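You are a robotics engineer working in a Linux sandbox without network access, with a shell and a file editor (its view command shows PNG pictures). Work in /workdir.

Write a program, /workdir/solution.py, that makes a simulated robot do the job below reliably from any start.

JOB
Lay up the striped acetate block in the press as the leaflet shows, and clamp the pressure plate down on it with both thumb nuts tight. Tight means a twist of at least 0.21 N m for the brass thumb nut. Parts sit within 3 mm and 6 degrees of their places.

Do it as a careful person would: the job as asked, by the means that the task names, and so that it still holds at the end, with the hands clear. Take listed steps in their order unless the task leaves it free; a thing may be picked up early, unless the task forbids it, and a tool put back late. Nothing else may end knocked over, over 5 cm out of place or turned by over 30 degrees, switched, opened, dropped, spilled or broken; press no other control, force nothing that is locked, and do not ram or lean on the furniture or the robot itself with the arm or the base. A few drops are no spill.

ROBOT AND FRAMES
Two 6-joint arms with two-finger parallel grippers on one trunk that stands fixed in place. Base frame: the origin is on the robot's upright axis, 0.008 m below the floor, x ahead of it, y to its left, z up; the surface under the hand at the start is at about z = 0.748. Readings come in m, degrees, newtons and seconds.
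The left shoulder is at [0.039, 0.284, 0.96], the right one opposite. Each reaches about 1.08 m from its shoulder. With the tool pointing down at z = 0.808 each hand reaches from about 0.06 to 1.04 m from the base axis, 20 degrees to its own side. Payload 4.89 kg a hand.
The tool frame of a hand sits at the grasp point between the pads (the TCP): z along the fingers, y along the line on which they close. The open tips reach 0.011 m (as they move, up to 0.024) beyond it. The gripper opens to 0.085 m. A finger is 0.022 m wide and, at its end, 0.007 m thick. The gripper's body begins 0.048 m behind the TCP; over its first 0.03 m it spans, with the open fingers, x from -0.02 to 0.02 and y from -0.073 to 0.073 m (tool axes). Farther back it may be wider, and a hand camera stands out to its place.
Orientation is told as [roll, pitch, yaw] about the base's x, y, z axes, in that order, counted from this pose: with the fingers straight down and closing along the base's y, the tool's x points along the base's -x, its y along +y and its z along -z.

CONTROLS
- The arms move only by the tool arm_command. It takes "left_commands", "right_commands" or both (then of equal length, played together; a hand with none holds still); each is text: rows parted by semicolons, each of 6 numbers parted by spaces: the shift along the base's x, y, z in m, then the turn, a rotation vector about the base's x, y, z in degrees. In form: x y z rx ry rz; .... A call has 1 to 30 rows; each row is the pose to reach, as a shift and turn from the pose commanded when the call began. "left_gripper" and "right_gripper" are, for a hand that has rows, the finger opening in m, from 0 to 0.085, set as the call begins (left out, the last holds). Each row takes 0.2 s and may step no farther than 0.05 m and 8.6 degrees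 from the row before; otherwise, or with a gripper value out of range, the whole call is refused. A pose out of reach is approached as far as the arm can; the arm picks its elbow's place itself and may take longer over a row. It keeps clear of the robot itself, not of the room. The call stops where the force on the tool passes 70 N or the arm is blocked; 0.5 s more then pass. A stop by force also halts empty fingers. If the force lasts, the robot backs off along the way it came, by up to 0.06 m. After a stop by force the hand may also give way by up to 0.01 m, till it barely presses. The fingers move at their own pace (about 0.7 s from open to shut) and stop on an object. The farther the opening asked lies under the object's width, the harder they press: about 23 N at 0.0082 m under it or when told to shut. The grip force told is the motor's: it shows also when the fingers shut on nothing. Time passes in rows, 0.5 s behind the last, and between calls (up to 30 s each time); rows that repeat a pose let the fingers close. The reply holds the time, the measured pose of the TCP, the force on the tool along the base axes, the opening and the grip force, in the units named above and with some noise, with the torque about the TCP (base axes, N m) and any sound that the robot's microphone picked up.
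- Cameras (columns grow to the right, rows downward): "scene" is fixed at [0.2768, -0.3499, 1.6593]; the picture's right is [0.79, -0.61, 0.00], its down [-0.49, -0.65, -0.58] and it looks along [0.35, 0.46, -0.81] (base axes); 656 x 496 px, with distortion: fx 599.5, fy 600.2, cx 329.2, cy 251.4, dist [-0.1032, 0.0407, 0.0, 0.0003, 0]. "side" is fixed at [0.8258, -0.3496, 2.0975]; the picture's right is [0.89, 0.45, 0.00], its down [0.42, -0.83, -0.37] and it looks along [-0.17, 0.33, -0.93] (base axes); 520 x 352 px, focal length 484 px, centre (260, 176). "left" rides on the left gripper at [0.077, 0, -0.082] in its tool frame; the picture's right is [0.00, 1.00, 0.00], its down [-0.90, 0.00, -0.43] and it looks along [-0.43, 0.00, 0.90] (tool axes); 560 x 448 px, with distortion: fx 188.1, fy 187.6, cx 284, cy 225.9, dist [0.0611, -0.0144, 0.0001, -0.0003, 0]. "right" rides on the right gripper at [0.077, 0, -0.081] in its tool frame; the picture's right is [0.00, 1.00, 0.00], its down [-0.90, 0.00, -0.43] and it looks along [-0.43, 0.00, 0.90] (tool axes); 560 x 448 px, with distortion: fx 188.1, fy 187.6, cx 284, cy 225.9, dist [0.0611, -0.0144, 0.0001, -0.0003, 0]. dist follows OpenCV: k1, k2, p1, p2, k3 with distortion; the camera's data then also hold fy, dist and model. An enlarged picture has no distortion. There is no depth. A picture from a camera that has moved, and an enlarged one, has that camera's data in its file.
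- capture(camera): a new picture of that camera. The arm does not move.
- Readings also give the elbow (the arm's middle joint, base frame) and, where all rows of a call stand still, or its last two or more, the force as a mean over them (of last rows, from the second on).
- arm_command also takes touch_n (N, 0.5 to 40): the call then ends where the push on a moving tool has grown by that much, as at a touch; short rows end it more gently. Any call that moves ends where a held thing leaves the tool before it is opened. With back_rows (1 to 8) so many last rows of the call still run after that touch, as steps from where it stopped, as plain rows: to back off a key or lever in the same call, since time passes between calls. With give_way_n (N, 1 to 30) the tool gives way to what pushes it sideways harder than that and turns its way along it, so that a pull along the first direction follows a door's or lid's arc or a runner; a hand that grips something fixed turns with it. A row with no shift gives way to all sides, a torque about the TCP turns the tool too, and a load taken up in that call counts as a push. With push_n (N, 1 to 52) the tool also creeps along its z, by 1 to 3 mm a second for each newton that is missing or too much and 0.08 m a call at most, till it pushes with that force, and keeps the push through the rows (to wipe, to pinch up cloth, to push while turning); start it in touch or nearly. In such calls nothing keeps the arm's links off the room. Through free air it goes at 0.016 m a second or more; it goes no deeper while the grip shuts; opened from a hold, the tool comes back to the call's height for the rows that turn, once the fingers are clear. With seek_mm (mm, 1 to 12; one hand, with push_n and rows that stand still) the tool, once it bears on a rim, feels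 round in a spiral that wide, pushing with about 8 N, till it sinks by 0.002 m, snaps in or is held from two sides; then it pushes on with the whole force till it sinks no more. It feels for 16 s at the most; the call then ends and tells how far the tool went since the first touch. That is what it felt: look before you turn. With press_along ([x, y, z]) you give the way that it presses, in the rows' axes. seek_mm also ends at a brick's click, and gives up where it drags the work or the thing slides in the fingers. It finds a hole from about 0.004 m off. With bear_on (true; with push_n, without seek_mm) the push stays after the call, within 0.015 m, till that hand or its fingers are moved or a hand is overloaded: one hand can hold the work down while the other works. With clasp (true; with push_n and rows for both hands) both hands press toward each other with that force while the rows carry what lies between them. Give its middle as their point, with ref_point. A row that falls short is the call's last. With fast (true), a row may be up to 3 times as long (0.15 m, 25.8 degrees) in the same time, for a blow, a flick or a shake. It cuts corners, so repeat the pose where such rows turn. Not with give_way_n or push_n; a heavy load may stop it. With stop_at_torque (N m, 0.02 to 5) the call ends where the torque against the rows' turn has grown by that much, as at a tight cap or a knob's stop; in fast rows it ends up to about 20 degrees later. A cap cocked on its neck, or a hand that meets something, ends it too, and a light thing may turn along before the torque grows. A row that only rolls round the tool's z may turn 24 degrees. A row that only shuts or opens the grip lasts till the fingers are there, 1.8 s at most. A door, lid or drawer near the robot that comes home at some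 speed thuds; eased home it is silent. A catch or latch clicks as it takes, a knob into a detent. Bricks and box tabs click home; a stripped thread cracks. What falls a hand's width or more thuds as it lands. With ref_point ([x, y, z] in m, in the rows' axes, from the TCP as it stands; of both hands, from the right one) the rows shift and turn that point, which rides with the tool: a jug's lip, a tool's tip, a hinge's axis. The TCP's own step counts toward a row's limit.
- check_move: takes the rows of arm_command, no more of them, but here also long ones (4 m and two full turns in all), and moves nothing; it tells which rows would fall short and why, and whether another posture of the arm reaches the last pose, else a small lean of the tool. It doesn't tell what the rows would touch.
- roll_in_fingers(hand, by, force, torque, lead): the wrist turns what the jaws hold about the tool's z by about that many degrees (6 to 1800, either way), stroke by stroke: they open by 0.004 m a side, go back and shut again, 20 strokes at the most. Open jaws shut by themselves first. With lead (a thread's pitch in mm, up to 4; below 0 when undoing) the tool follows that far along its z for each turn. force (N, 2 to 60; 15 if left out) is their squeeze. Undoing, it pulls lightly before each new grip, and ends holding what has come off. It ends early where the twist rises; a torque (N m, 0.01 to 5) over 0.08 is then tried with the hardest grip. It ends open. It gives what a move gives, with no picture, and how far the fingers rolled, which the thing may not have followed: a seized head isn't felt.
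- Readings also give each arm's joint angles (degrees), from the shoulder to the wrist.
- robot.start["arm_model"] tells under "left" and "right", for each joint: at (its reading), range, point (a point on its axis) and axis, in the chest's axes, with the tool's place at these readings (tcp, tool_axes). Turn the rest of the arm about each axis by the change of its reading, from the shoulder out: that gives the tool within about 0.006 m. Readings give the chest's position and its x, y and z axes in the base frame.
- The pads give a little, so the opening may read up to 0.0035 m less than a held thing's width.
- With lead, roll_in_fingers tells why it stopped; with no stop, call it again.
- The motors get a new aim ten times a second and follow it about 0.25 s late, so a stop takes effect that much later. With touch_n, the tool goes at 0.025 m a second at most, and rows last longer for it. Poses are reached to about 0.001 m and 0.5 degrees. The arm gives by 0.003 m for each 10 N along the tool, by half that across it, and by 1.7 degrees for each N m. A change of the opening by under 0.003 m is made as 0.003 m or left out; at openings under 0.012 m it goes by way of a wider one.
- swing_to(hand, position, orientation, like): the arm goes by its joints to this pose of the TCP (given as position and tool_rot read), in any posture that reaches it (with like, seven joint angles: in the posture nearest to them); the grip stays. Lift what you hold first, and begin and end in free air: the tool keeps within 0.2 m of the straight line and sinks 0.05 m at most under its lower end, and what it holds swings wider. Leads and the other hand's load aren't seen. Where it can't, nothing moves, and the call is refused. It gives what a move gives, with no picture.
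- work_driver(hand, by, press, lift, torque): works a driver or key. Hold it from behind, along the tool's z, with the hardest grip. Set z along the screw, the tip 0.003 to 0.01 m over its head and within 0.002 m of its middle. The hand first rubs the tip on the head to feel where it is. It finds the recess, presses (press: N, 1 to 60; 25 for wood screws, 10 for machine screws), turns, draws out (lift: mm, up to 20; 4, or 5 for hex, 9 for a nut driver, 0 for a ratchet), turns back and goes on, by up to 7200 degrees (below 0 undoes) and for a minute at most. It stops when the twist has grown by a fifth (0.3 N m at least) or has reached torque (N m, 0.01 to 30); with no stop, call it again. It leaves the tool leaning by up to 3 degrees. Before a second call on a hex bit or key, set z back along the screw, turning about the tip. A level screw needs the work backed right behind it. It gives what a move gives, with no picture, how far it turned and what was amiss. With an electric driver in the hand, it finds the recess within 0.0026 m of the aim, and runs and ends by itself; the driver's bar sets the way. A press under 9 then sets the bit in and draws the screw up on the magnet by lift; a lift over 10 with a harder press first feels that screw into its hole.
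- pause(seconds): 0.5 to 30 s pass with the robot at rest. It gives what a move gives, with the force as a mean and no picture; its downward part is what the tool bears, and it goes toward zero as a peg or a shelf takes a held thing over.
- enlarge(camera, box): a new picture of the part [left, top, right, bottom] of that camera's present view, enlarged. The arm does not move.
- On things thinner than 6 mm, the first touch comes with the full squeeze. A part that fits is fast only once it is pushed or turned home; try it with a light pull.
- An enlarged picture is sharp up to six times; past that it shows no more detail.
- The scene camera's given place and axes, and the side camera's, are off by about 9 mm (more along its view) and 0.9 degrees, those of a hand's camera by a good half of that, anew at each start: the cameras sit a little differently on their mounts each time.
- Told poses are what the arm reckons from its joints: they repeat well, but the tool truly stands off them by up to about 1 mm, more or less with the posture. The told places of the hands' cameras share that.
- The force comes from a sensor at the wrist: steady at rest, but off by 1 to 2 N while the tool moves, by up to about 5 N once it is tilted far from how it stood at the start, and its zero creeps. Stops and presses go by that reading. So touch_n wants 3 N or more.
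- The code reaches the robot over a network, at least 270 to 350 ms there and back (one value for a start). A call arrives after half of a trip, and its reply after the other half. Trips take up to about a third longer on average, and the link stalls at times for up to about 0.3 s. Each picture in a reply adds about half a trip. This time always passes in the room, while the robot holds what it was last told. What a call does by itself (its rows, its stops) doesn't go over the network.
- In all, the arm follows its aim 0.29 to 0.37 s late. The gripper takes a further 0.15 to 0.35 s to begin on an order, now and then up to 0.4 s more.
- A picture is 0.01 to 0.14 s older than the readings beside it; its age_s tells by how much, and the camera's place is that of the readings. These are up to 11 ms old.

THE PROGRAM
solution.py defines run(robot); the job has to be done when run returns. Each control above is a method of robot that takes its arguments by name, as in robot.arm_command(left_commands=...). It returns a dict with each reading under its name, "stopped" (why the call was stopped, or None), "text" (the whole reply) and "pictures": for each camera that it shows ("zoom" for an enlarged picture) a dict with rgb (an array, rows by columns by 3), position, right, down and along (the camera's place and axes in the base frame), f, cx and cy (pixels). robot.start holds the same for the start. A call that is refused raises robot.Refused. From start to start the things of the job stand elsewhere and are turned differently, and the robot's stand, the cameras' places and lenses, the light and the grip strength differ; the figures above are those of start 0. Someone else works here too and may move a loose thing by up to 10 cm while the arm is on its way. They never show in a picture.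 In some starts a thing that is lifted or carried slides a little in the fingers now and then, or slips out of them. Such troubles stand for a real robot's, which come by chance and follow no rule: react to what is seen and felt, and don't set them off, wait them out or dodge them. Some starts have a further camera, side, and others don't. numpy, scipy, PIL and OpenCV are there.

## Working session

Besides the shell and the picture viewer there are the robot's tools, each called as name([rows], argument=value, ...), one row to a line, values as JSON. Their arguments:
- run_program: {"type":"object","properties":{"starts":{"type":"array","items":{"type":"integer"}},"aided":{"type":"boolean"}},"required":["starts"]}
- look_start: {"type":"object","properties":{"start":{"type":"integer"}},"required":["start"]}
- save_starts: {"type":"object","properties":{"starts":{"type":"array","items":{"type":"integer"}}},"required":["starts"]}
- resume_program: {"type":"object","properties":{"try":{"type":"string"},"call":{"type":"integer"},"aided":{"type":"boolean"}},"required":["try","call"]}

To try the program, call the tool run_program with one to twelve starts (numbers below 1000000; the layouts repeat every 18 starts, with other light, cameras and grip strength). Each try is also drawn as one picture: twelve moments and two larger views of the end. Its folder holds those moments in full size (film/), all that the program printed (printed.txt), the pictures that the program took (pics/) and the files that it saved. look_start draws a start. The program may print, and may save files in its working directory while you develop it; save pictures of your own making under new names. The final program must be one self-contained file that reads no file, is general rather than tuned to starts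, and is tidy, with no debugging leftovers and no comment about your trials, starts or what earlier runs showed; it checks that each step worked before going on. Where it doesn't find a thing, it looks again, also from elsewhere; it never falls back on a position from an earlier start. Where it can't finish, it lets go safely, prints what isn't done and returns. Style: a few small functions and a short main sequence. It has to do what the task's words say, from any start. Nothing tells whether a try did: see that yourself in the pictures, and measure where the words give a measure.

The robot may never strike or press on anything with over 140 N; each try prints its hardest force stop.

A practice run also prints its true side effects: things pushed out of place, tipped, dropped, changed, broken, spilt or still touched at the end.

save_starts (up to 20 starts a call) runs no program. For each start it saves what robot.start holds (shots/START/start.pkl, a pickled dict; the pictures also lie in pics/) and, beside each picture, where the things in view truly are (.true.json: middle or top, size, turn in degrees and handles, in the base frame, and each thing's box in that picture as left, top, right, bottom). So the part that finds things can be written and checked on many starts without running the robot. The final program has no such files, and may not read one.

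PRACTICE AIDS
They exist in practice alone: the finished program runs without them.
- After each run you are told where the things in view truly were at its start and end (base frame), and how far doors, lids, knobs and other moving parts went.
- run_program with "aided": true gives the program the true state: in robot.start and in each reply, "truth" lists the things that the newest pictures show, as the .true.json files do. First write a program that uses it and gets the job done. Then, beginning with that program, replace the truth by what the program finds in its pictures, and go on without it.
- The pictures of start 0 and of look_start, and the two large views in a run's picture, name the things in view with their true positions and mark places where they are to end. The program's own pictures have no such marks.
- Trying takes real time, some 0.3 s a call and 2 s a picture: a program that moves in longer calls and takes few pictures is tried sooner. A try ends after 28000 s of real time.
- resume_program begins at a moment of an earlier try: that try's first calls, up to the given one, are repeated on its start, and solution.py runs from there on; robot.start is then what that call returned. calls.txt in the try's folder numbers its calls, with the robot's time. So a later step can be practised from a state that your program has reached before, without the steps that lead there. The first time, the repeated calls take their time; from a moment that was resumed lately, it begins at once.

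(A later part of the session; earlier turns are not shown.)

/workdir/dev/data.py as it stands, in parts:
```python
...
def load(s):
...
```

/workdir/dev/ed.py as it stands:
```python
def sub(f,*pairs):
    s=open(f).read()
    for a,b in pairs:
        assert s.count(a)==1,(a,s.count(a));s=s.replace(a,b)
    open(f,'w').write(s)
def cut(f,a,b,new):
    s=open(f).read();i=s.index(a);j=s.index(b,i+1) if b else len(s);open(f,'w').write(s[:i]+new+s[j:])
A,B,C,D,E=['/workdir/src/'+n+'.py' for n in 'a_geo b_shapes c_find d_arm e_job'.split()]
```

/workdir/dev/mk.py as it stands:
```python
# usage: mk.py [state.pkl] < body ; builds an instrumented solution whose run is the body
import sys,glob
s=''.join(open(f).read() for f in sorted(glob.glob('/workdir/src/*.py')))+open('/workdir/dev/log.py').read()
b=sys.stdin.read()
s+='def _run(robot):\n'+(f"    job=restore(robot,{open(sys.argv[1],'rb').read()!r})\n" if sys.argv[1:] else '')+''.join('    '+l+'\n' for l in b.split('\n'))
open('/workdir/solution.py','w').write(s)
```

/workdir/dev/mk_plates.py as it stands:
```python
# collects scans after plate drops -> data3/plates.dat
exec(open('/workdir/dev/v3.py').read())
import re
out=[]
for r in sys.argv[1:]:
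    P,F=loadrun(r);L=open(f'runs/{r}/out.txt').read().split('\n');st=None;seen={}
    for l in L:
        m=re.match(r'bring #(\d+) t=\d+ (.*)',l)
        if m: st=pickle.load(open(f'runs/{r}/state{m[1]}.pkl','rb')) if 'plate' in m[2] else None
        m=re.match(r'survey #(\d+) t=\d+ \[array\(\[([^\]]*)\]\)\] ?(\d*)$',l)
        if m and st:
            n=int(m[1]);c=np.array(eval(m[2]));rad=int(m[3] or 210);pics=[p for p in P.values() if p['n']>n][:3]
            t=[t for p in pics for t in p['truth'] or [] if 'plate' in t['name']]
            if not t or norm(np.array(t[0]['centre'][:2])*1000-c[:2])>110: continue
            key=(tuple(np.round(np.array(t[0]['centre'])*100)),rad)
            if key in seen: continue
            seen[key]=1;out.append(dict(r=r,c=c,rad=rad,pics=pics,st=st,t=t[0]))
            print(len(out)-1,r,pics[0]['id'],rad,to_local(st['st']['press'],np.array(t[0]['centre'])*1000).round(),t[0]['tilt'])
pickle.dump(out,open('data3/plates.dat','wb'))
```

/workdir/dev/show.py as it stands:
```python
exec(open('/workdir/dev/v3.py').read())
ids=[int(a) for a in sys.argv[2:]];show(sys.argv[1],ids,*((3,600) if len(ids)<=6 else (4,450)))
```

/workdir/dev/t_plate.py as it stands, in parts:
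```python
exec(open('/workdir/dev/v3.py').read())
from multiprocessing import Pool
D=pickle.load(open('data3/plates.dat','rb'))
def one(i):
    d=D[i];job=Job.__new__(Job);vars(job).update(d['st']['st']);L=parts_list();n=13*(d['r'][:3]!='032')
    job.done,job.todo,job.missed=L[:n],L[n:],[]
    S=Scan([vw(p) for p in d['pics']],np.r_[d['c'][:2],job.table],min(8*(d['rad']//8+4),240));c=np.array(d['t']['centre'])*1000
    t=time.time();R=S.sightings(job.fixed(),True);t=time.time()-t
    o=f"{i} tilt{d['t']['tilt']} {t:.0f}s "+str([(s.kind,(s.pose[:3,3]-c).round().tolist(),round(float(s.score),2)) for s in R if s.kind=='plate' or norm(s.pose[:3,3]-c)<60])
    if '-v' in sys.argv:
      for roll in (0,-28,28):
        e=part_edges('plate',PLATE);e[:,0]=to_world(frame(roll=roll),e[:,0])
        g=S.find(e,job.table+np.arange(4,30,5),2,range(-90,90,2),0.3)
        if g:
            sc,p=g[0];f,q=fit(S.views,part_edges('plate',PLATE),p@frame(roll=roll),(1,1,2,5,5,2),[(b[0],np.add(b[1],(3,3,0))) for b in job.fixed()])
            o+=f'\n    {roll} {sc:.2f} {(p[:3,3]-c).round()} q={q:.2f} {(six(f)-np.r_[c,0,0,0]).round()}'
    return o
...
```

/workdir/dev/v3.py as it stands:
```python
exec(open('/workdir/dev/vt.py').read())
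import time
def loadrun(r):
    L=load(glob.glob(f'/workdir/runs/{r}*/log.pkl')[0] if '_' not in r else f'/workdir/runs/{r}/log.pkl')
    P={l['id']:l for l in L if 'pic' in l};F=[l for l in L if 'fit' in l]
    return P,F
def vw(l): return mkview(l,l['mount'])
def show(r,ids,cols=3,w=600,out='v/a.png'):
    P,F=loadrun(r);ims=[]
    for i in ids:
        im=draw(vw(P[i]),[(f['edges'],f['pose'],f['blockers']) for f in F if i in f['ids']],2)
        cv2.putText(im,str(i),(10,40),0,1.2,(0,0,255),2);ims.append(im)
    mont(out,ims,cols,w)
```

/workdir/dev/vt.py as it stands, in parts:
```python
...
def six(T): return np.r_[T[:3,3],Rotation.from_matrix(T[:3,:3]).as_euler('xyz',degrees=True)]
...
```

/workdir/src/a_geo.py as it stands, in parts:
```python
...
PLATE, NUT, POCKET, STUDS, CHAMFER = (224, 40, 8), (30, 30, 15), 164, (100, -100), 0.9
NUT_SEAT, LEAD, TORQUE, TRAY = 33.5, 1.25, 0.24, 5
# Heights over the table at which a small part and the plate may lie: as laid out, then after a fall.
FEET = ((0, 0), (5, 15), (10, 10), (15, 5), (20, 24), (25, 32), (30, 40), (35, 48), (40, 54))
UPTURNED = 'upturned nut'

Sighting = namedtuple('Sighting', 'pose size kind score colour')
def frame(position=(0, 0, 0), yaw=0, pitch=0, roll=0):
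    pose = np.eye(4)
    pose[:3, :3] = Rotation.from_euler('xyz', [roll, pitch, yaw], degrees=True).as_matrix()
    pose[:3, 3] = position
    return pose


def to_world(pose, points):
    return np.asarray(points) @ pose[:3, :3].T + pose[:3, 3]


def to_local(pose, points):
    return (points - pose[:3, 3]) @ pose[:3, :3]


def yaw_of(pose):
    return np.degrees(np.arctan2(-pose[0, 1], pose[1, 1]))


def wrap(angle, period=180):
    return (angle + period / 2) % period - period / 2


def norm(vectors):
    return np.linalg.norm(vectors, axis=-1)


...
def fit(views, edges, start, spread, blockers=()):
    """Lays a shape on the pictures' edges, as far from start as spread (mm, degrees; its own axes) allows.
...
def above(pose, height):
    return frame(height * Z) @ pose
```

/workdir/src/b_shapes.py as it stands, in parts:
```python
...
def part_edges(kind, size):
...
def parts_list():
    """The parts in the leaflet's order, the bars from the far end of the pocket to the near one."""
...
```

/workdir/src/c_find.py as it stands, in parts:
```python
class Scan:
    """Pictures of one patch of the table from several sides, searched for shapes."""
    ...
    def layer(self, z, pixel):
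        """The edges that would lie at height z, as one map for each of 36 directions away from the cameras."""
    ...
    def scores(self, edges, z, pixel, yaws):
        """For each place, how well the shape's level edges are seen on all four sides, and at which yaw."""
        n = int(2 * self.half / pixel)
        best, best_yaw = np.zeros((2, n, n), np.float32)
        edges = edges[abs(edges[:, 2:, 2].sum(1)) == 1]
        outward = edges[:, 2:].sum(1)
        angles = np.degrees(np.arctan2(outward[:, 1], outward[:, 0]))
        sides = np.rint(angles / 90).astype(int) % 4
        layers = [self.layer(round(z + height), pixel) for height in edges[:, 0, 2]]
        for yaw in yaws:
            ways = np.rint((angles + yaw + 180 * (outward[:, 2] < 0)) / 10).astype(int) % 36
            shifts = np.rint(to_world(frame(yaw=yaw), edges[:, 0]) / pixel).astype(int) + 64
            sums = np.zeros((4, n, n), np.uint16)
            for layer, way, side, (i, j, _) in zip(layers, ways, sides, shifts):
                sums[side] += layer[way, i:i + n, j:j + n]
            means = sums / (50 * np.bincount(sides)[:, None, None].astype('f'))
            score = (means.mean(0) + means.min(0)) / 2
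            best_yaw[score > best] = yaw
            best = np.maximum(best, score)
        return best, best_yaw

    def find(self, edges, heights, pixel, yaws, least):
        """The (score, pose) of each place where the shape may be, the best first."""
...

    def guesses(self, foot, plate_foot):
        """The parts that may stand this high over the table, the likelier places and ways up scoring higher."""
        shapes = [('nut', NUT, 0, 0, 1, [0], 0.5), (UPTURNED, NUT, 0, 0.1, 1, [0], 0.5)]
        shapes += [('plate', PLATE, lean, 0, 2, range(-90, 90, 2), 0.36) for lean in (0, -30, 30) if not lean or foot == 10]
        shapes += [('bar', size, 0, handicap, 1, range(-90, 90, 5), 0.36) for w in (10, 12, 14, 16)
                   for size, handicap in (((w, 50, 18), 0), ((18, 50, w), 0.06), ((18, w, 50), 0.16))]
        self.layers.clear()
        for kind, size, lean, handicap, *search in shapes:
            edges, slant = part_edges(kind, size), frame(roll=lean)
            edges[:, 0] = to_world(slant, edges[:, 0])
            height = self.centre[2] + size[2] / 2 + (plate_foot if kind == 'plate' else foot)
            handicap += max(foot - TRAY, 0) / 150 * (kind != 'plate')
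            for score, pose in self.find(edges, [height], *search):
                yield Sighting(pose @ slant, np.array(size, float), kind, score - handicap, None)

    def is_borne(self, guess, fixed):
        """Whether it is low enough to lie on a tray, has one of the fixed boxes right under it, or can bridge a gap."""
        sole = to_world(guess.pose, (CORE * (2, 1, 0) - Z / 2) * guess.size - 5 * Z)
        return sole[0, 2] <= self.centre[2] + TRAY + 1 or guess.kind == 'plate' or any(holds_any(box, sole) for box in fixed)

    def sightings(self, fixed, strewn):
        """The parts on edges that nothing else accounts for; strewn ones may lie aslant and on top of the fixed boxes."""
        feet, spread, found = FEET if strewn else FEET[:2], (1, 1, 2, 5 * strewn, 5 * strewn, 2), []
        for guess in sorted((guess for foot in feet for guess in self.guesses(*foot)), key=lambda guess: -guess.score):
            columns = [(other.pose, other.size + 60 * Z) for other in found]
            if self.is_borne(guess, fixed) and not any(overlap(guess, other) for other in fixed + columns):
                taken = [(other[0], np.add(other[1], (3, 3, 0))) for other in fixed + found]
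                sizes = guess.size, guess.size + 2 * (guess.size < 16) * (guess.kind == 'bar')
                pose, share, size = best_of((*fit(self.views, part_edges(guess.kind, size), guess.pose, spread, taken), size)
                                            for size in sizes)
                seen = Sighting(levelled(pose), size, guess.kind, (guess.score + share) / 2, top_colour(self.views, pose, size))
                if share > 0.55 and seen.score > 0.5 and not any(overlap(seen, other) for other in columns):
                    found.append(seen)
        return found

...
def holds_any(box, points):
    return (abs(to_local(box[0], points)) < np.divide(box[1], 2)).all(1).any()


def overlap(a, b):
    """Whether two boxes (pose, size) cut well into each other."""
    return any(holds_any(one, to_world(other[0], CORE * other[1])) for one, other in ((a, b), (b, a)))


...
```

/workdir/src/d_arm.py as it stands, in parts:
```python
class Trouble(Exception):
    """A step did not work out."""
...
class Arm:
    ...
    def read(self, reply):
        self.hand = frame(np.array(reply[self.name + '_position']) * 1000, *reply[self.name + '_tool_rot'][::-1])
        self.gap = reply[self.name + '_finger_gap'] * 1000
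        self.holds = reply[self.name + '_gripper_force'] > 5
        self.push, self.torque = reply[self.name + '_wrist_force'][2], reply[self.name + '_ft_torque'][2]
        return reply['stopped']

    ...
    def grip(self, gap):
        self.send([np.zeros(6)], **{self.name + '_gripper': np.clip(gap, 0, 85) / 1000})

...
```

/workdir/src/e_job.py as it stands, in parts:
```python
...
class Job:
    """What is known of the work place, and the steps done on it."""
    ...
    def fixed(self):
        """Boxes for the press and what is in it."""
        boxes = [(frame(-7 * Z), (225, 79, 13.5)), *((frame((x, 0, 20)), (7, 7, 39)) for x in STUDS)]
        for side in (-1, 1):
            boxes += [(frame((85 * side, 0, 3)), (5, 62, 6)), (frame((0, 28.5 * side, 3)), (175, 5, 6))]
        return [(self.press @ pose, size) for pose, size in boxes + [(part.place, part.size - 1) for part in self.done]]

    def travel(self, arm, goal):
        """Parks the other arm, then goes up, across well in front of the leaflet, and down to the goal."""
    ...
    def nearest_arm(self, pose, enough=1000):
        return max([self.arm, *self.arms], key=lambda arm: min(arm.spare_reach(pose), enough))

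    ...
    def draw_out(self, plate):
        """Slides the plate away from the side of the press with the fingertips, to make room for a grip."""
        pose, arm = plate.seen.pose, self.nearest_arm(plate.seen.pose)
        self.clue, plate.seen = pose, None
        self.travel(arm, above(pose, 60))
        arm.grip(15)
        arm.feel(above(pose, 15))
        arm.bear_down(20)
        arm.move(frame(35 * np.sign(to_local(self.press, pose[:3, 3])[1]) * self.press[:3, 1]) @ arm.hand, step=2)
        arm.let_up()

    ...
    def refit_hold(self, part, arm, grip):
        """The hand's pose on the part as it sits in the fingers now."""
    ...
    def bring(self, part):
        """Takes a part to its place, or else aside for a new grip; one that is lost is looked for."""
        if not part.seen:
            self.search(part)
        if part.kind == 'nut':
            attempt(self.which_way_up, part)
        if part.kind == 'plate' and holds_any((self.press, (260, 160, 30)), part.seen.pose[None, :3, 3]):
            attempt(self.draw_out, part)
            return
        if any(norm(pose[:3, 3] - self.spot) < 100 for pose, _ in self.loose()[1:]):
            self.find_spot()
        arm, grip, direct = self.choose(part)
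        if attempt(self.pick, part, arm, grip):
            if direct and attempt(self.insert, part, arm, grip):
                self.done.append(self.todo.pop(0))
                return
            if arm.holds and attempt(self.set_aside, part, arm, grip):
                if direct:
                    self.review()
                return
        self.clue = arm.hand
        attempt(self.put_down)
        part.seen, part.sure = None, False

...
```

View /workdir/v/a.png

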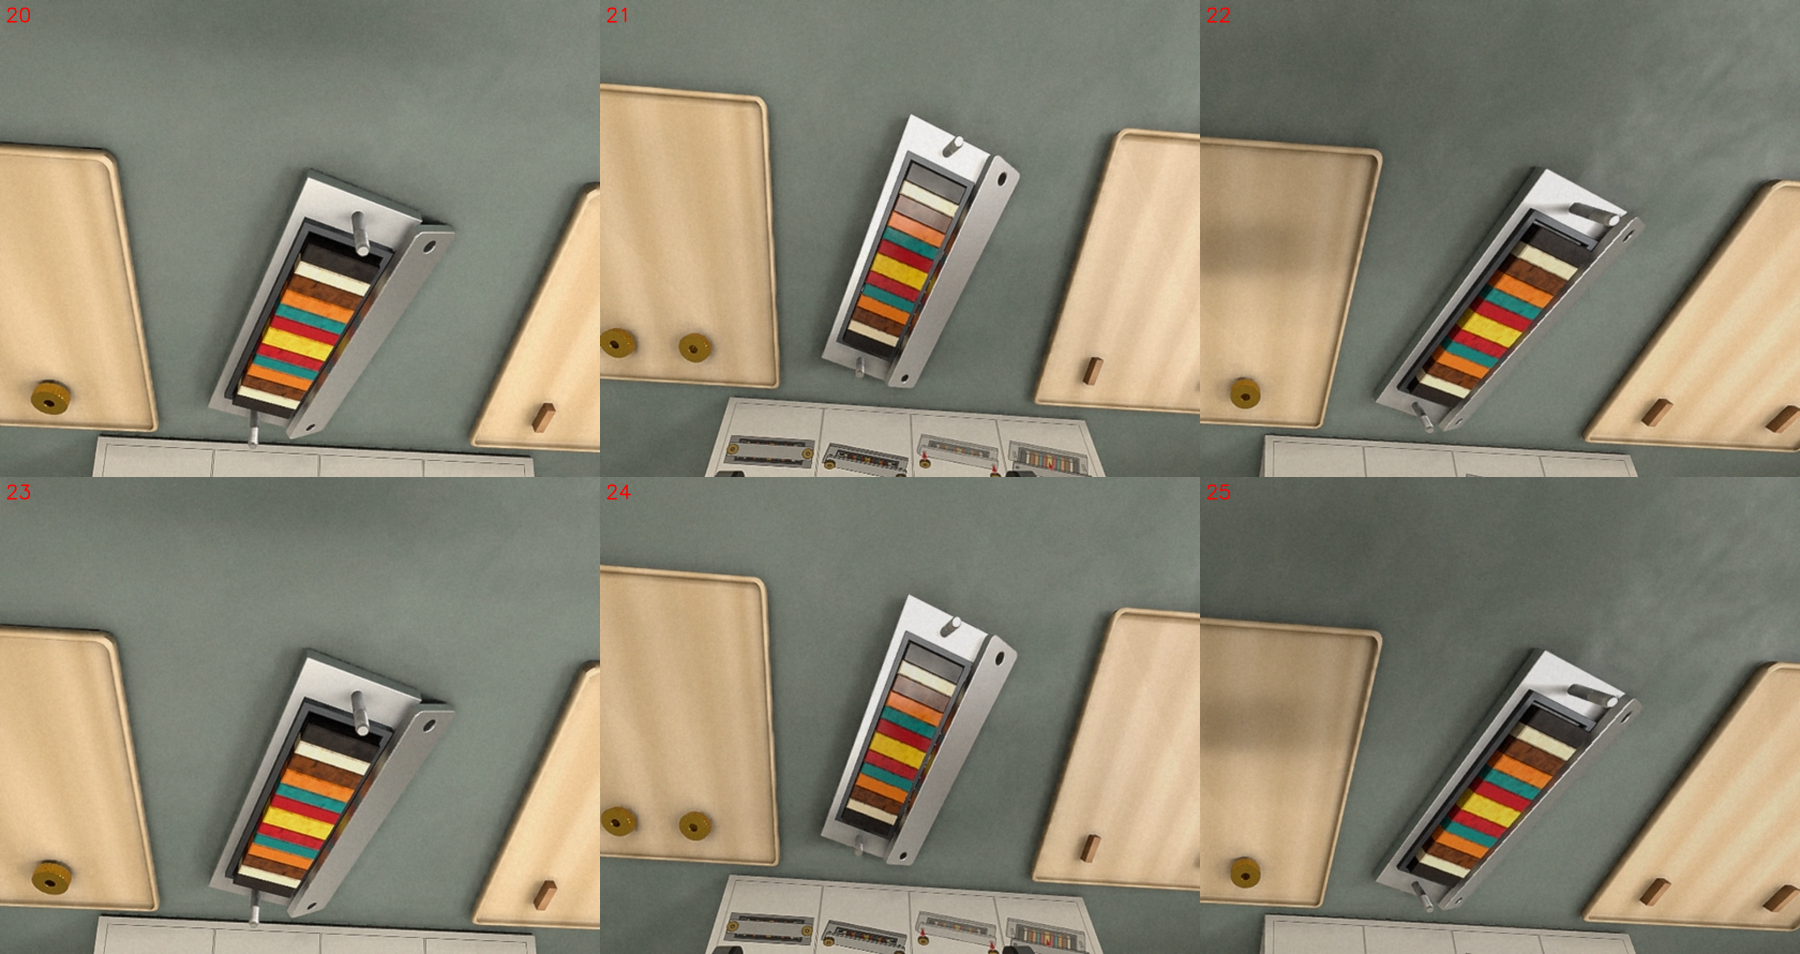

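```bash
cd /workdir && cat > /tmp/t.py <<'EOF'
exec(open('/workdir/dev/v3.py').read())
from multiprocessing import Pool
D=pickle.load(open('data3/plates.dat','rb'))
def one(i):
    d=D[i];job=Job.__new__(Job);vars(job).update(d['st']['st']);L=parts_list();n=13*(d['r'][:3]!='032')
    job.done,job.todo,job.missed=L[:n],L[n:],[]
    S=Scan([vw(p) for p in d['pics']],np.r_[d['c'][:2],job.table],min(8*(d['rad']//8+4),240));c=np.array(d['t']['centre'])*1000;o=f"{i} tilt {d['t']['tilt']} {to_local(job.press,c).round()}"
    B=[(b[0],np.add(b[1],(3,3,0))) for b in job.fixed()]
    for roll in (-30,30):
        e=part_edges('plate',PLATE);e[:,0]=to_world(frame(roll=roll),e[:,0])
        g=S.find(e,[job.table+14],2,range(-90,90,2),0.2)
        for k in [k for k,(sc,p) in enumerate(g) if norm(p[:3,3]-c)<15][:1]:
            sc,p=g[k];f,q=fit(S.views,part_edges('plate',PLATE),p@frame(roll=roll),(1,1,2,5,5,2),B)
            o+=f'\n    {roll} rank {k} {sc:.2f} {(p[:3,3]-c).round()} q={q:.2f} {(six(f)-np.r_[c,0,0,0]).round()}'
    for side in (-1,1):
        o+=f'\n    side {side} '+' '.join(f"{100*fit(S.views,part_edges('plate',PLATE),job.press@frame((x,52*side,-1),roll=-29*side),(4,2,1,4,0,1),B)[1]:.0f}" for x in range(-90,91,15))
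    return o
with Pool(2) as P: print('\n'.join(P.map(one,(25,10,1,16,0,2,23,21))))
EOF
python /tmp/t.py
```

```text
25 tilt 148 [-0. 50. -0.]
    -30 rank 1 0.37 [ 1. -3. -1.] q=0.71 [ -1.  -1.  -1. -31.  -0. -22.]
    30 rank 6 0.28 [ 7. -5. -1.] q=0.14 [10. -4.  4. 31. -4. 76.]
    side -1 15 16 16 18 19 22 20 17 15 18 22 19 17
    side 1 23 24 29 33 44 59 68 46 44 42 35 36 36
10 tilt 34 [-16.  48.   1.]
    -30 rank 0 0.42 [-1. -0. -1.] q=0.76 [ -1.  -0.  -1. -32.   0.  27.]
    30 rank 6 0.34 [-1. -8. -1.] q=0.33 [ 1. -8. -0. 28.  1. 20.]
    side -1 8 11 14 13 13 9 11 7 16 11 16 14 13
    side 1 28 29 32 37 48 75 74 33 29 27 27 23 29
1 tilt 22 [-46. -58.  -3.]
    -30 rank 0 0.38 [ 2. -3.  2.] q=0.36 [  0.  -2.  -0. -24.  -2. -22.]
    30 rank 0 0.53 [0. 1. 2.] q=0.77 [  0.   1.   0.  21.  -0. -21.]
    side -1 33 37 43 73 47 38 36 34 37 41 38 37 36
    side 1 11 3 5 4 6 8 9 1 2 3 4 3 5
16 tilt 32 [  1. -51.   0.]
    -30 rank 0 0.58 [-0.  1. -1.] q=0.77 [ -1.   1.   0. -34.   0.  89.]
    30 rank 0 0.66 [-0.  1. -1.] q=0.77 [ -1.   1.   0.  34.  -0. -91.]
    side -1 29 29 32 35 41 49 77 47 41 42 40 28 28
    side 1 3 4 5 6 14 19 16 12 12 11 12 3 1
0 tilt 22 [-46. -58.  -3.]
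    -30 rank 0 0.44 [-1. -0.  2.] q=0.59 [ -0.  -1.  -2.  -7.   0. -21.]
    30 rank 0 0.58 [ 1. -0.  2.] q=0.80 [  0.  -1.   1.  22.   1. -21.]
    side -1 39 40 49 82 47 41 40 36 34 34 33 30 28
    side 1 2 11 5 2 4 8 13 25 20 14 7 7 11
2 tilt 0 [-3. 64. -9.]
    -30 rank 0 0.41 [-4. -3.  9.] q=0.60 [ -2.  -2.   4. -11.   1.  28.]
    30 rank 2 0.40 [-4. -3.  9.] q=0.43 [-1. -0.  6. 20. -4. 27.]
    side -1 15 16 20 21 14 20 17 9 14 12 12 9 10
    side 1 3 4 4 5 20 21 21 13 19 19 20 19 11
23 tilt 0 [-0. -0. 22.]
    side -1 14 15 17 16 19 16 15 19 19 19 21 20 15
    side 1 9 11 10 13 2 2 13 24 23 17 6 9 10
21 tilt 0 [-45. -84. -10.]
    -30 rank 0 0.40 [-1.  4.  9.] q=0.64 [  0.   0.   3. -13.   1. -22.]
    30 rank 0 0.43 [-3.  2.  9.] q=0.67 [ -1.   1.   3.   9.   0. -22.]
    side -1 25 26 29 29 31 32 31 31 26 30 28 29 23
    side 1 14 6 2 5 5 4 11 8 9 11 4 2 4
```

```bash
cd /workdir && cat > /tmp/e.py <<'EOF'
import sys; sys.path.insert(0,'/workdir/dev')
from ed import *
cut(C,"    def is_borne(","    def sightings(",'''    def can_lie(self, guess, fixed):
        """Whether it is clear of the fixed boxes and has something right under it; the plate may bridge or lean."""
        if guess.kind == 'plate':
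            return not overlaps_any((above(guess.pose, 3), guess.size), fixed)
        sole = to_world(guess.pose, (CORE * (2, 1, 0) - Z / 2) * guess.size - 5 * Z)
        borne = sole[0, 2] <= self.centre[2] + TRAY + 1 or any(holds_any(box, sole) for box in fixed)
        return borne and not overlaps_any(guess, fixed)

''')
sub(C,("if self.is_borne(guess, fixed) and not any(overlap(guess, other) for other in fixed + columns):","if self.can_lie(guess, fixed) and not overlaps_any(guess, columns):"),
("not any(overlap(seen, other) for other in columns):","not overlaps_any(seen, columns):"),
("""        shapes += [('plate', PLATE, lean, 0, 2, range(-90, 90, 2), 0.36) for lean in (0, -30, 30) if not lean or foot == 10]
""","""        shapes += [('plate', PLATE, 0, 0, 2, range(-90, 90, 2), 0.36)]
        shapes += [('plate', PLATE, lean, -0.1, 2, range(-90, 90, 2), 0.3) for lean in (-30, 30) if foot == 10]
"""),
("""

CORE = ""","""

def overlaps_any(box, others):
    return any(overlap(box, other) for other in others)


CORE = """))
EOF
python /tmp/e.py; python dev/t_plate.py 25 10 1 16 2 21 11 17
python dev/mk.py runs/034_start122/$(ls runs/034_start122 | grep state | sort -V | tail -1) <<'EOF'
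rng=np.random.default_rng();real=Job.insert
offs=[(2,5,2.8),(-8,12,3),(5,-25,-10),(10,35,20),(-5,-7,0),(0,18,-2),(0,10,30)]
def insert(part,arm,grip):
    if not offs: return real(job,part,arm,grip)
    x,y,yaw=offs.pop(0)
    job.travel(arm,job.press@frame((x,y,57+abs(y)/2),yaw)@grip.hold);arm.grip(55);arm.grip(30)
    r=robot.capture(camera=arm.name);print('DROP',x,y,yaw,[(to_local(job.press,np.array(t['centre'])*1000).round().tolist(),t['tilt'],round(wrap(t['yaw']-yaw_of(job.press)))) for t in r['truth'] if 'plate' in t['name']])
    raise Trouble('dropped on purpose')
Job.insert=staticmethod(insert)
job.todo[0].sure=False
for k in range(40):
    job.bring(job.todo[0])
    if len(job.todo)==2: break
EOF
ls runs/034_start122 | grep state | sort -V | tail -1; sed -n '1,3p;$p' runs/034_start122/calls.txt; grep "^bring" runs/034_start122/out.txt | tail -1
```

```text
25 tilt148 51s [('plate', [-1.0, -1.0, -1.0], 0.59), ('bar', [-19.0, -48.0, 26.0], 0.55), ('bar', [-8.0, -52.0, 24.0], 0.55), ('bar', [-30.0, -43.0, 25.0], 0.53)]
10 tilt34 37s [('plate', [-1.0, -0.0, -1.0], 0.64)]
1 tilt22 33s [('plate', [0.0, 1.0, 0.0], 0.7)]
16 tilt32 50s [('plate', [-1.0, 1.0, 0.0], 0.77), ('bar', [48.0, 33.0, 14.0], 0.51)]
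2 tilt0 39s [('plate', [-0.0, -0.0, 1.0], 0.7)]
21 tilt0 46s [('plate', [1.0, 0.0, 1.0], 0.76)]
11 tilt0 73s [('plate', [-1.0, -1.0, 1.0], 0.71)]
17 tilt3 47s [('plate', [-0.0, -1.0, 2.0], 0.63)]
state98.pkl
1 1.2 s arm_command
2 3.7 s arm_command
3 5.0 s pause
492 1207.8 s enlarge
bring #98 t=922 pressure plate
```

resume_program(try="034_start122", call=424, aided=true)

```text
start 122: the program ran to its end; ended at 1464 s after 140 calls; force stops 0; side effects: none; picture: runs/035_start122/film.png
truly, at the start (base frame, m): acetate press middle [0.682, 0.034, 0.762], turned 158.0 degrees; black acetate bar middle [0.59, -0.265, 0.749], turned -96.0 degrees; cream acetate bar middle [0.707, 0.245, 0.749], turned -42.0 degrees; brown acetate bar middle [0.67, -0.27, 0.749], turned -92.0 degrees; orange acetate bar middle [0.712, 0.374, 0.749], turned -96.0 degrees; teal acetate bar middle [0.635, 0.426, 0.749], turned -94.0 degrees; red acetate bar middle [0.727, -0.139, 0.749], turned -1.0 degrees; yellow acetate bar middle [0.745, 0.164, 0.744], turned 151.0 degrees; red acetate bar middle [0.632, 0.38, 0.749], turned -94.0 degrees; teal acetate bar middle [0.652, -0.191, 0.749], turned -82.0 degrees; orange acetate bar middle [0.716, 0.328, 0.749], turned 85.0 degrees; brown acetate bar middle [0.655, 0.246, 0.749], turned -2.0 degrees; cream acetate bar middle [0.605, -0.072, 0.744], turned 81.0 degrees; black acetate bar middle [0.601, -0.171, 0.749], turned 172.0 degrees; pressure plate middle [0.794, 0.323, 0.754], turned -94.0 degrees; brass thumb nut middle [0.761, -0.176, 0.748], turned -94.0 degrees
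truly, at the end (base frame, m): acetate press middle [0.682, 0.034, 0.762], turned 158.0 degrees; black acetate bar middle [0.614, 0.06, 0.758], turned 158.0 degrees; cream acetate bar middle [0.625, 0.056, 0.758], turned -22.0 degrees; brown acetate bar middle [0.729, 0.015, 0.758], turned 158.0 degrees; orange acetate bar middle [0.648, 0.047, 0.758], turned 158.0 degrees; teal acetate bar middle [0.659, 0.043, 0.758], turned 158.0 degrees; red acetate bar middle [0.696, 0.028, 0.758], turned -22.0 degrees; yellow acetate bar middle [0.683, 0.033, 0.758], turned 158.0 degrees; red acetate bar middle [0.67, 0.039, 0.758], turned 158.0 degrees; teal acetate bar middle [0.707, 0.024, 0.758], turned -22.0 degrees; orange acetate bar middle [0.717, 0.02, 0.758], turned -22.0 degrees; brown acetate bar middle [0.636, 0.052, 0.758], turned -22.0 degrees; cream acetate bar middle [0.74, 0.011, 0.758], turned -22.0 degrees; black acetate bar middle [0.752, 0.006, 0.758], turned 159.0 degrees; pressure plate middle [0.686, 0.086, 0.764], turned -171.0 degrees; brass thumb nut middle [0.761, -0.176, 0.748], turned -94.0 degrees
```

```bash
cd /workdir && grep -v "^search\|^survey\|^bring" runs/035_start122/out.txt | cut -c1-150 | sed 's/ thu[-[].*//'
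```

```text
   pre[700.  80. 748.]p
   pre[701.  80. 748.]p
draw_out #21 t=981 pressure plate
   #24 l {'touch_n': 5} [701.4  80.5 782.1   0.    0.1 -21.4] F [0.2, 0.6, 2.1] T -0.01 gap 14.4 0.1 stopped in row 16 (left hand): the force on the t
   short 18.8
   push 20.1 14.8
   pre[716. 114. 738.]p
   pre[716. 113. 738.]p
pick #50 t=1093 pressure plate left turn0 lean0 open52.0
   fit inspect pic12 q=0.89 [ 0.4 -0.2  0.4  0.   0.  -0.1] press [ 0.4 -0.2 -0.3] 180
   #57 l {'gripper': 0.028} [716.4 112.5 758.7   0.2  -0.2 -21.2] F [-0.4, -0.1, 2.6] T -0.04 gap 40.0 28.8 
DROP 2 5 2.8 [([-16.0, 50.0, 15.0], 165, 30)]
Mishap: dropped on purpose.
   pre[686.  86. 765.]p
   pre-
   pre-
   pre-
   pre-
   pre-
   pre-
   pre-
Traceback (most recent call last):
  File "solution.py", line 959, in run
    try: _run(instrument(robot))
         ~~~~^^^^^^^^^^^^^^^^^^^
  File "solution.py", line 975, in _run
    job.bring(job.todo[0])
    ~~~~~~~~~^^^^^^^^^^^^^
  File "solution.py", line 922, in f
    r=g(self,*a,**k)
  File "solution.py", line 791, in bring
    self.search(part)
    ~~~~~~~~~~~^^^^^^
  File "solution.py", line 922, in f
    r=g(self,*a,**k)
  File "solution.py", line 626, in search
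    raise Trouble(f'the {part.name} is not to be seen')
<run_path>.Trouble: the pressure plate is not to be seen
END real 637
```

```bash
cd /workdir && python dev/show.py 035_start122 13 14 15 16 17 18
```

```text
(no output)
```

View /workdir/v/a.png

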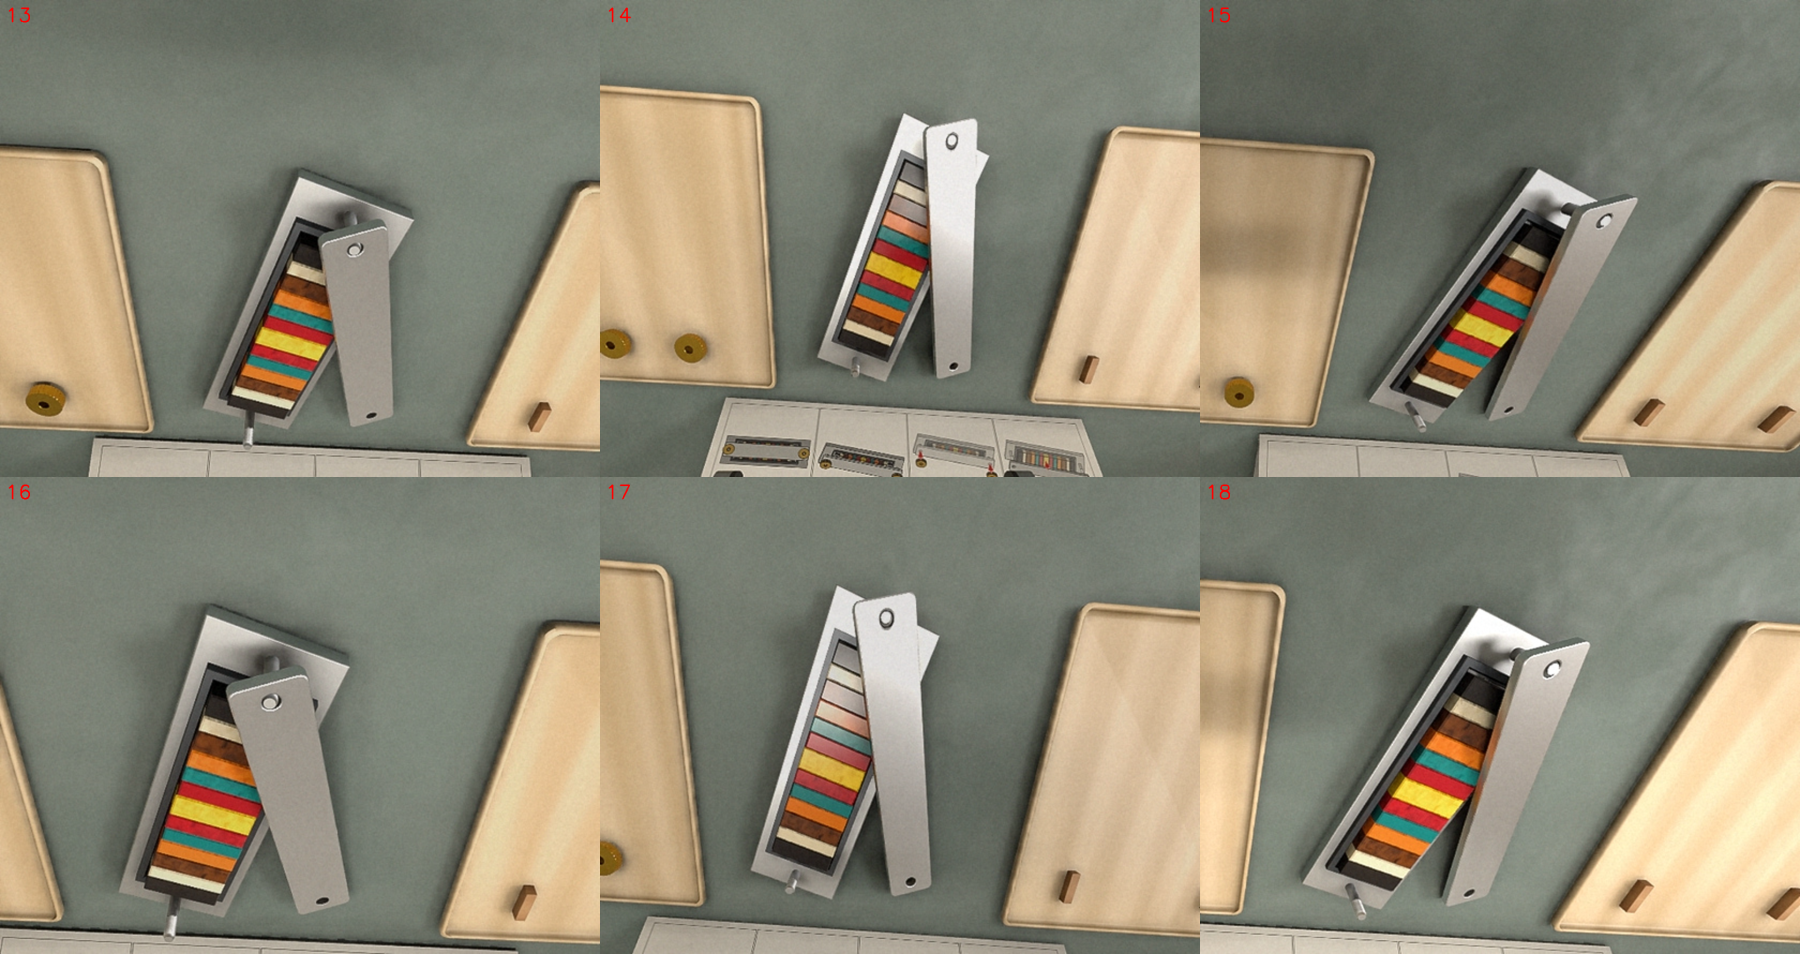

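```bash
cd /workdir && cat > /tmp/e.py <<'EOF'
import sys; sys.path.insert(0,'/workdir/dev')
from ed import *
cut(C,"    def guesses(","    def can_lie(",'''    def matches(self, kind, size, lie, handicap, *search):
        """Where a part may be that lies so: its foot's height over the table, its pitch and its roll."""
        edges, slant = part_edges(kind, size), frame(0, 0, *lie[1:])
        edges[:, 0] = to_world(slant, edges[:, 0])
        return [Sighting(pose @ slant, np.array(size, float), kind, score - handicap, None)
                for score, pose in self.find(edges, [self.centre[2] + lie[0] + size[2] / 2], *search)]

    def guesses(self, strewn):
        """The parts that may be here, the likelier heights and ways up scoring higher."""
        for lie in PLATE_LIES if strewn else PLATE_LIES[:2]:
            yield from self.matches('plate', PLATE, lie, -0.1, 2, range(0, 360 if any(lie[1:]) else 180, 2), 0.3)[:10]
        for foot in range(0, 45, TRAY) if strewn else (0, TRAY):
            self.layers.clear()
            raised = max(foot - TRAY, 0) / 150
            for kind, handicap in (('nut', 0), (UPTURNED, 0.1)):
                yield from self.matches(kind, NUT, (foot, 0, 0), raised + handicap, 1, [0], 0.5)
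            for width in (10, 12, 14, 16):
                for size, handicap in (((width, 50, 18), 0), ((18, 50, width), 0.06), ((18, width, 50), 0.16)):
                    yield from self.matches('bar', size, (foot, 0, 0), raised + handicap, 1, range(-90, 90, 5), 0.36)

''')
sub(C,("""        feet, spread, found = FEET if strewn else FEET[:2], (1, 1, 2, 5 * strewn, 5 * strewn, 2), []
        for guess in sorted((guess for foot in feet for guess in self.guesses(*foot)), key=lambda guess: -guess.score):
""","""        spread, found = (1, 1, 2, 5 * strewn, 5 * strewn, 2), []
        for guess in sorted(self.guesses(strewn), key=lambda guess: -guess.score):
"""),
("self.layer(round(z + height), pixel)","self.layer(pixel * round((z + height) / pixel), pixel)"))
sub(A,("""# Heights over the table at which a small part and the plate may lie: as laid out, then after a fall.
FEET = ((0, 0), (5, 15), (10, 10), (15, 5), (20, 24), (25, 32), (30, 40), (35, 48), (40, 54))
""","""# Height over the table, pitch and roll of the plate: on its rests, on the table, and on or against the press.
PLATE_LIES = ((15, 0, 0), (0, 0, 0), (6, 0, 0), (32, 0, 0), (54, 0, 0), (10, 0, 30), (10, 6, 0), (24, 12, 0), (43, 6, 0))
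"""))
EOF
python /tmp/e.py; python dev/mk_plates.py 033_start122 032_start1 029_start6 029_start7 029_start15 034_start122 035_start122| tail -7; sed -i "s/ if '-v' in sys.argv:/ if '-v' in sys.argv:/" dev/t_plate.py; python dev/t_plate.py 30 31 25 10 1 16 2 21 11 17 13 23
```

```text
25 034_start122 20 210 [-0. 50. -0.] 148
26 035_start122 0 210 [-0. 50. -0.] 148
27 035_start122 3 182 [-0. 50. -0.] 148
28 035_start122 6 210 [  2.  86. -10.] 180
29 035_start122 9 182 [  2.  86. -10.] 180
30 035_start122 13 210 [-16.  50.  15.] 165
31 035_start122 16 182 [-16.  50.  15.] 165
30 tilt165 48s [('plate', [-0.0, 0.0, -2.0], 0.69), ('bar', [-5.0, -53.0, 9.0], 0.58), ('bar', [8.0, -57.0, 8.0], 0.53)]
31 tilt165 33s [('plate', [-0.0, 0.0, -2.0], 0.68), ('bar', [-5.0, -54.0, 9.0], 0.58), ('bar', [-18.0, -49.0, 12.0], 0.52)]
25 tilt148 54s [('plate', [-1.0, -1.0, -1.0], 0.6), ('bar', [-19.0, -48.0, 26.0], 0.55), ('bar', [-8.0, -52.0, 24.0], 0.55), ('bar', [-30.0, -43.0, 25.0], 0.53)]
10 tilt34 36s [('plate', [-1.0, -0.0, -1.0], 0.64)]
1 tilt22 30s [('plate', [0.0, 1.0, 0.0], 0.7)]
16 tilt32 55s [('plate', [-1.0, 1.0, 0.0], 0.77), ('bar', [48.0, 33.0, 14.0], 0.51)]
2 tilt0 35s [('plate', [-0.0, -0.0, 1.0], 0.74)]
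21 tilt0 53s [('plate', [1.0, 0.0, 1.0], 0.81)]
11 tilt0 78s [('plate', [-0.0, -0.0, 2.0], 0.77)]
17 tilt3 35s [('plate', [-1.0, -1.0, -1.0], 0.76)]
13 tilt0 46s [('plate', [-2.0, 1.0, 0.0], 0.76)]
23 tilt0 45s [('plate', [-0.0, 0.0, -1.0], 0.76)]
```

```bash
cd /workdir && cat > /tmp/e.py <<'EOF'
import sys; sys.path.insert(0,'/workdir/dev')
from ed import *
sub(E,("""        pose, arm = plate.seen.pose, self.nearest_arm(plate.seen.pose)
        self.clue, plate.seen = pose, None
""","""        pose, arm = frame(plate.seen.pose[:3, 3], yaw_of(self.press)), self.nearest_arm(plate.seen.pose)
        self.clue, plate.seen = pose, None
"""),
("holds_any((self.press, (260, 160, 30)), part","holds_any((above(self.press, -7), (260, 160, 28)), part"))
EOF
python /tmp/e.py
cat > dev/exp_plate.txt <<'EOF'
rng=np.random.default_rng();real=Job.insert
def insert(part,arm,grip):
    if not offs: return real(job,part,arm,grip)
    job.refit_hold(part,arm,grip)
    x,y,yaw=offs.pop(0)
    job.travel(arm,job.press@frame((x,y,57+abs(y)/2),yaw)@grip.hold);arm.grip(55);arm.grip(30)
    r=robot.capture(camera=arm.name);print('DROP',x,y,yaw,[(to_local(job.press,np.array(t['centre'])*1000).round().tolist(),t['tilt'],round(wrap(t['yaw']-yaw_of(job.press)))) for t in r['truth'] if 'plate' in t['name']])
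    raise Trouble('dropped on purpose')
Job.insert=staticmethod(insert)
job.todo[0].sure=False
for k in range(40):
    job.bring(job.todo[0])
    if len(job.todo)==2: break
EOF
(echo "offs=[(-8,12,3),(5,-25,-10),(10,35,20),(-5,-7,0),(0,18,-2),(0,10,30)]"; cat dev/exp_plate.txt) | python dev/mk.py runs/035_start122/$(ls runs/035_start122 | grep state | sort -V | tail -1); grep "^bring" runs/035_start122/out.txt | tail -1
```

```text
bring #63 t=1144 pressure plate
```

resume_program(try="035_start122", call=487, aided=true)

```text
start 122: the program ran to its end; ended at 2531 s after 393 calls; force stops 0; side effects: none; picture: runs/036_start122/film.png
truly, at the start (base frame, m): acetate press middle [0.682, 0.034, 0.762], turned 158.0 degrees; black acetate bar middle [0.59, -0.265, 0.749], turned -96.0 degrees; cream acetate bar middle [0.707, 0.245, 0.749], turned -42.0 degrees; brown acetate bar middle [0.67, -0.27, 0.749], turned -92.0 degrees; orange acetate bar middle [0.712, 0.374, 0.749], turned -96.0 degrees; teal acetate bar middle [0.635, 0.426, 0.749], turned -94.0 degrees; red acetate bar middle [0.727, -0.139, 0.749], turned -1.0 degrees; yellow acetate bar middle [0.745, 0.164, 0.744], turned 151.0 degrees; red acetate bar middle [0.632, 0.38, 0.749], turned -94.0 degrees; teal acetate bar middle [0.652, -0.191, 0.749], turned -82.0 degrees; orange acetate bar middle [0.716, 0.328, 0.749], turned 85.0 degrees; brown acetate bar middle [0.655, 0.246, 0.749], turned -2.0 degrees; cream acetate bar middle [0.605, -0.072, 0.744], turned 81.0 degrees; black acetate bar middle [0.601, -0.171, 0.749], turned 172.0 degrees; pressure plate middle [0.794, 0.323, 0.754], turned -94.0 degrees; brass thumb nut middle [0.761, -0.176, 0.748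], turned -94.0 degrees
truly, at the end (base frame, m): acetate press middle [0.682, 0.034, 0.762], turned 158.0 degrees; black acetate bar middle [0.613, 0.062, 0.758], turned 158.0 degrees; cream acetate bar middle [0.624, 0.057, 0.758], turned -22.0 degrees; brown acetate bar middle [0.729, 0.015, 0.758], turned 158.0 degrees; orange acetate bar middle [0.648, 0.048, 0.758], turned 158.0 degrees; teal acetate bar middle [0.659, 0.043, 0.758], turned 158.0 degrees; red acetate bar middle [0.696, 0.029, 0.758], turned -22.0 degrees; yellow acetate bar middle [0.683, 0.034, 0.758], turned 158.0 degrees; red acetate bar middle [0.67, 0.039, 0.758], turned 158.0 degrees; teal acetate bar middle [0.706, 0.024, 0.758], turned -22.0 degrees; orange acetate bar middle [0.717, 0.02, 0.758], turned -22.0 degrees; brown acetate bar middle [0.636, 0.053, 0.758], turned -22.0 degrees; cream acetate bar middle [0.74, 0.011, 0.758], turned -22.0 degrees; black acetate bar middle [0.752, 0.006, 0.758], turned 158.0 degrees; pressure plate middle [0.674, 0.026, 0.786], turned 158.0 degrees; brass thumb nut middle [0.76, -0.179, 0.748], turned -94.0 degrees
```

```bash
cd /workdir && grep -v "^search\|^survey\|^bring\|touch_n\|purpose" runs/036_start122/out.txt | cut -c1-150 | sed 's/ thu[-[].*//'
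```

```text
   pre[686.  86. 761.]p
   pre[686.  86. 762.]p
pick #21 t=1203 pressure plate left turn0 lean0 open46.0
   fit inspect pic6 q=0.38 [-0.8 -0.2  4.8 -0.  -0.  -0.4] press [-0.9  0.   3. ] 165
   fit inspect pic6 q=0.77 [ 0.4 -0.2  0.9 -2.4 11.3 -0.3] press [ 0.4  0.2 -0.8] 165
   fit inspect pic6 q=0.74 [ 0.2 -0.5  1.4 -0.2 -3.  -1.4] press [ 0.5 -0.3 -0.4] 165
   fit inspect pic6 q=0.79 [ 0.2 -0.3  1.1 -2.3 -3.5 -2.1] press [ 0.4  0.2 -0.7] 165
   short 5.2
Mishap: the fingers missed the pressure plate.
   pre[684.  94. 761.]p
   pre[684.  94. 761.]p
pick #49 t=1304 pressure plate left turn0 lean20 open46.0
   fit inspect pic13 q=0.46 [ 0.3 -0.  -0.   0.   0.  -2.8] press [ 0.3 -0.9 -1.3] 165
   fit inspect pic13 q=0.75 [ 0.2 -0.1  0.6 -1.  10.3 -0.2] press [ 0.4 -0.8 -0.8] 165
   fit inspect pic13 q=0.74 [-0.1  0.   0.2 -2.4 10.3 -2.8] press [ 0.1 -1.  -1. ] 165
   fit inspect pic13 q=0.86 [ 0.  -0.1  0.4 -0.3 -4.3 -1.5] press [ 0.3 -1.  -0.9] 165
   #56 l {'gripper': 0.028} [691.8  96.1 779.2  -0.2  20.3  14. ] F [0.5, 1.0, 1.3] T 0.0 gap 40.8 28.6 
set_aside #56 t=1342 pressure plate left turn0 lean20 open46.0
   short 25.6
pick #60 t=1352 pressure plate left turn0 lean0 open52.0
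   fit inspect pic14 q=0.96 [ 0.5 -1.   0.6  0.  -0.   0.2] press [-0.5 -0.9 -4.3] 171
   #67 l {'gripper': 0.028} [426.3  74.4 758.6   0.1  -0.2  90.2] F [0.3, -0.3, -0.1] T -0.06 gap 40.0 28.8 
   fit refit_hold pic15 q=0.97 [ 0.3 -0.1  0.1  0.   0.5  0. ] press [-0.3 -0.4 -0. ] 180
DROP -8 12 3 [([-12.0, 64.0, -10.0], 180, -1)]
   pre[695.  98. 738.]p
   pre[695.  97. 738.]p
draw_out #94 t=1434 pressure plate
   short 13.7
   push 20.6 14.8
   pre[703. 118. 740.]p
   pre[703. 118. 738.]p
pick #121 t=1543 pressure plate left turn180 lean0 open52.0
   fit inspect pic28 q=0.89 [-0.9  0.4  0.7  0.  -0.  -0. ] press [ 1.1 -2.8 -0.2] 180
   #128 l {'gripper': 0.028} [704.8 116.7 758.9   0.2   0.  -19.4] F [-0.8, 0.0, 2.5] T 0.01 gap 40.0 28.9 
   fit refit_hold pic29 q=0.94 [-0.6  0.1  1.1 -0.  -0.3 -0.1] press [ 0.6 -0.8  1.3] 180
DROP 5 -25 -10 [([-2.0, -57.0, -2.0], 157, -1)]
   pre[660. -19. 747.]p
   pre[661. -19. 749.]p
draw_out #157 t=1661 pressure plate
   short 16.3
   push 18.4 14.8
   pre[654. -44. 741.]p
   pre[654. -43. 741.]p
pick #186 t=1774 pressure plate right turn180 lean0 open52.0
   fit inspect pic42 q=0.85 [ 0.2  0.1 -1.1  0.  -0.  -0. ] press [-0.4 -0.5  0.8] 180
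   #193 r {'gripper': 0.028} [653.6 -44.2 760.1   0.    0.1 -15.4] F [-0.6, -0.1, 0.1] T -0.04 gap 40.0 28.5 
   fit refit_hold pic43 q=0.96 [ 1.2 -0.1  1.2 -0.  -0.3 -0.1] press [ 1.8 -0.1  2.5] 180
   #196 r {} [586.  -41.1 839.2   0.2  -0.2 -15.4] F [-0.8, 0.1, -0.6] T -0.05 gap 28.3 0.2 stopped in row 5 (right hand): the held thing left the too
Mishap: the right arm did not arrive (stopped in row 5 (right hand): the held thing left the tool; the commanded pose is now the measured one).
   pre[655. -38. 741.]p
   pre[655. -38. 741.]p
draw_out #217 t=1877 pressure plate
   short 11.8
   push 19.2 15.2
   pre[648. -57. 740.]p
   pre[648. -57. 741.]p
pick #244 t=1985 pressure plate right turn180 lean0 open52.0
   fit inspect pic56 q=0.71 [ 0.3  0.1 -1.  -0.  -0.   0.1] press [1.7 2.1 0.5] 180
   short 7.1
Mishap: something is in the way at the pressure plate.
   pre[648. -57. 740.]p
   pre[648. -57. 740.]p
pick #271 t=2083 pressure plate right turn180 lean0 open52.0
   fit inspect pic63 q=0.78 [ 0.2  0.  -0.7  0.  -0.   0.1] press [1.7 2.  0.6] 180
   short 7.1
Mishap: something is in the way at the pressure plate.
   pre[648. -57. 741.]p
   pre[648. -56. 741.]p
pick #298 t=2182 pressure plate right turn180 lean-20 open52.0
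   fit inspect pic70 q=0.80 [ 0.6  0.4 -0.8  0.  -0.   0.1] press [2.1 2.1 0.7] 180
   short 4.3
   #305 r {'gripper': 0.028} [640.9 -56.6 763.9  -0.2 -20.1  -9.5] F [-0.9, -0.1, 3.0] T -0.08 gap 40.0 28.4 
set_aside #305 t=2220 pressure plate right turn180 lean-20 open52.0
   short 30.0
pick #309 t=2231 pressure plate left turn0 lean0 open52.0
   fit inspect pic71 q=0.89 [-2.  -1.   1.  -0.  -0.   1.3] press [-0.  -0.   0.2] 180
   #317 l {'gripper': 0.028} [425.6  76.1 758.9   0.3   0.1 -88.6] F [-1.5, 0.0, 3.3] T 0.0 gap 40.0 29.2 
   fit refit_hold pic72 q=0.88 [-0.  -0.3  0.8 -0.  -0.5 -0. ] press [-0.1 -0.6  1. ] 180
DROP -5 -7 0 [([-5.0, -11.0, 37.0], 124, -1)]
   pre-
   pre-
   pre-
   pre-
   pre-
   pre-
   pre-
Traceback (most recent call last):
  File "solution.py", line 963, in run
    try: _run(instrument(robot))
         ~~~~^^^^^^^^^^^^^^^^^^^
  File "solution.py", line 980, in _run
    job.bring(job.todo[0])
    ~~~~~~~~~^^^^^^^^^^^^^
  File "solution.py", line 926, in f
    r=g(self,*a,**k)
  File "solution.py", line 795, in bring
    self.search(part)
    ~~~~~~~~~~~^^^^^^
  File "solution.py", line 926, in f
    r=g(self,*a,**k)
  File "solution.py", line 630, in search
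    raise Trouble(f'the {part.name} is not to be seen')
<run_path>.Trouble: the pressure plate is not to be seen
END real 1452
```

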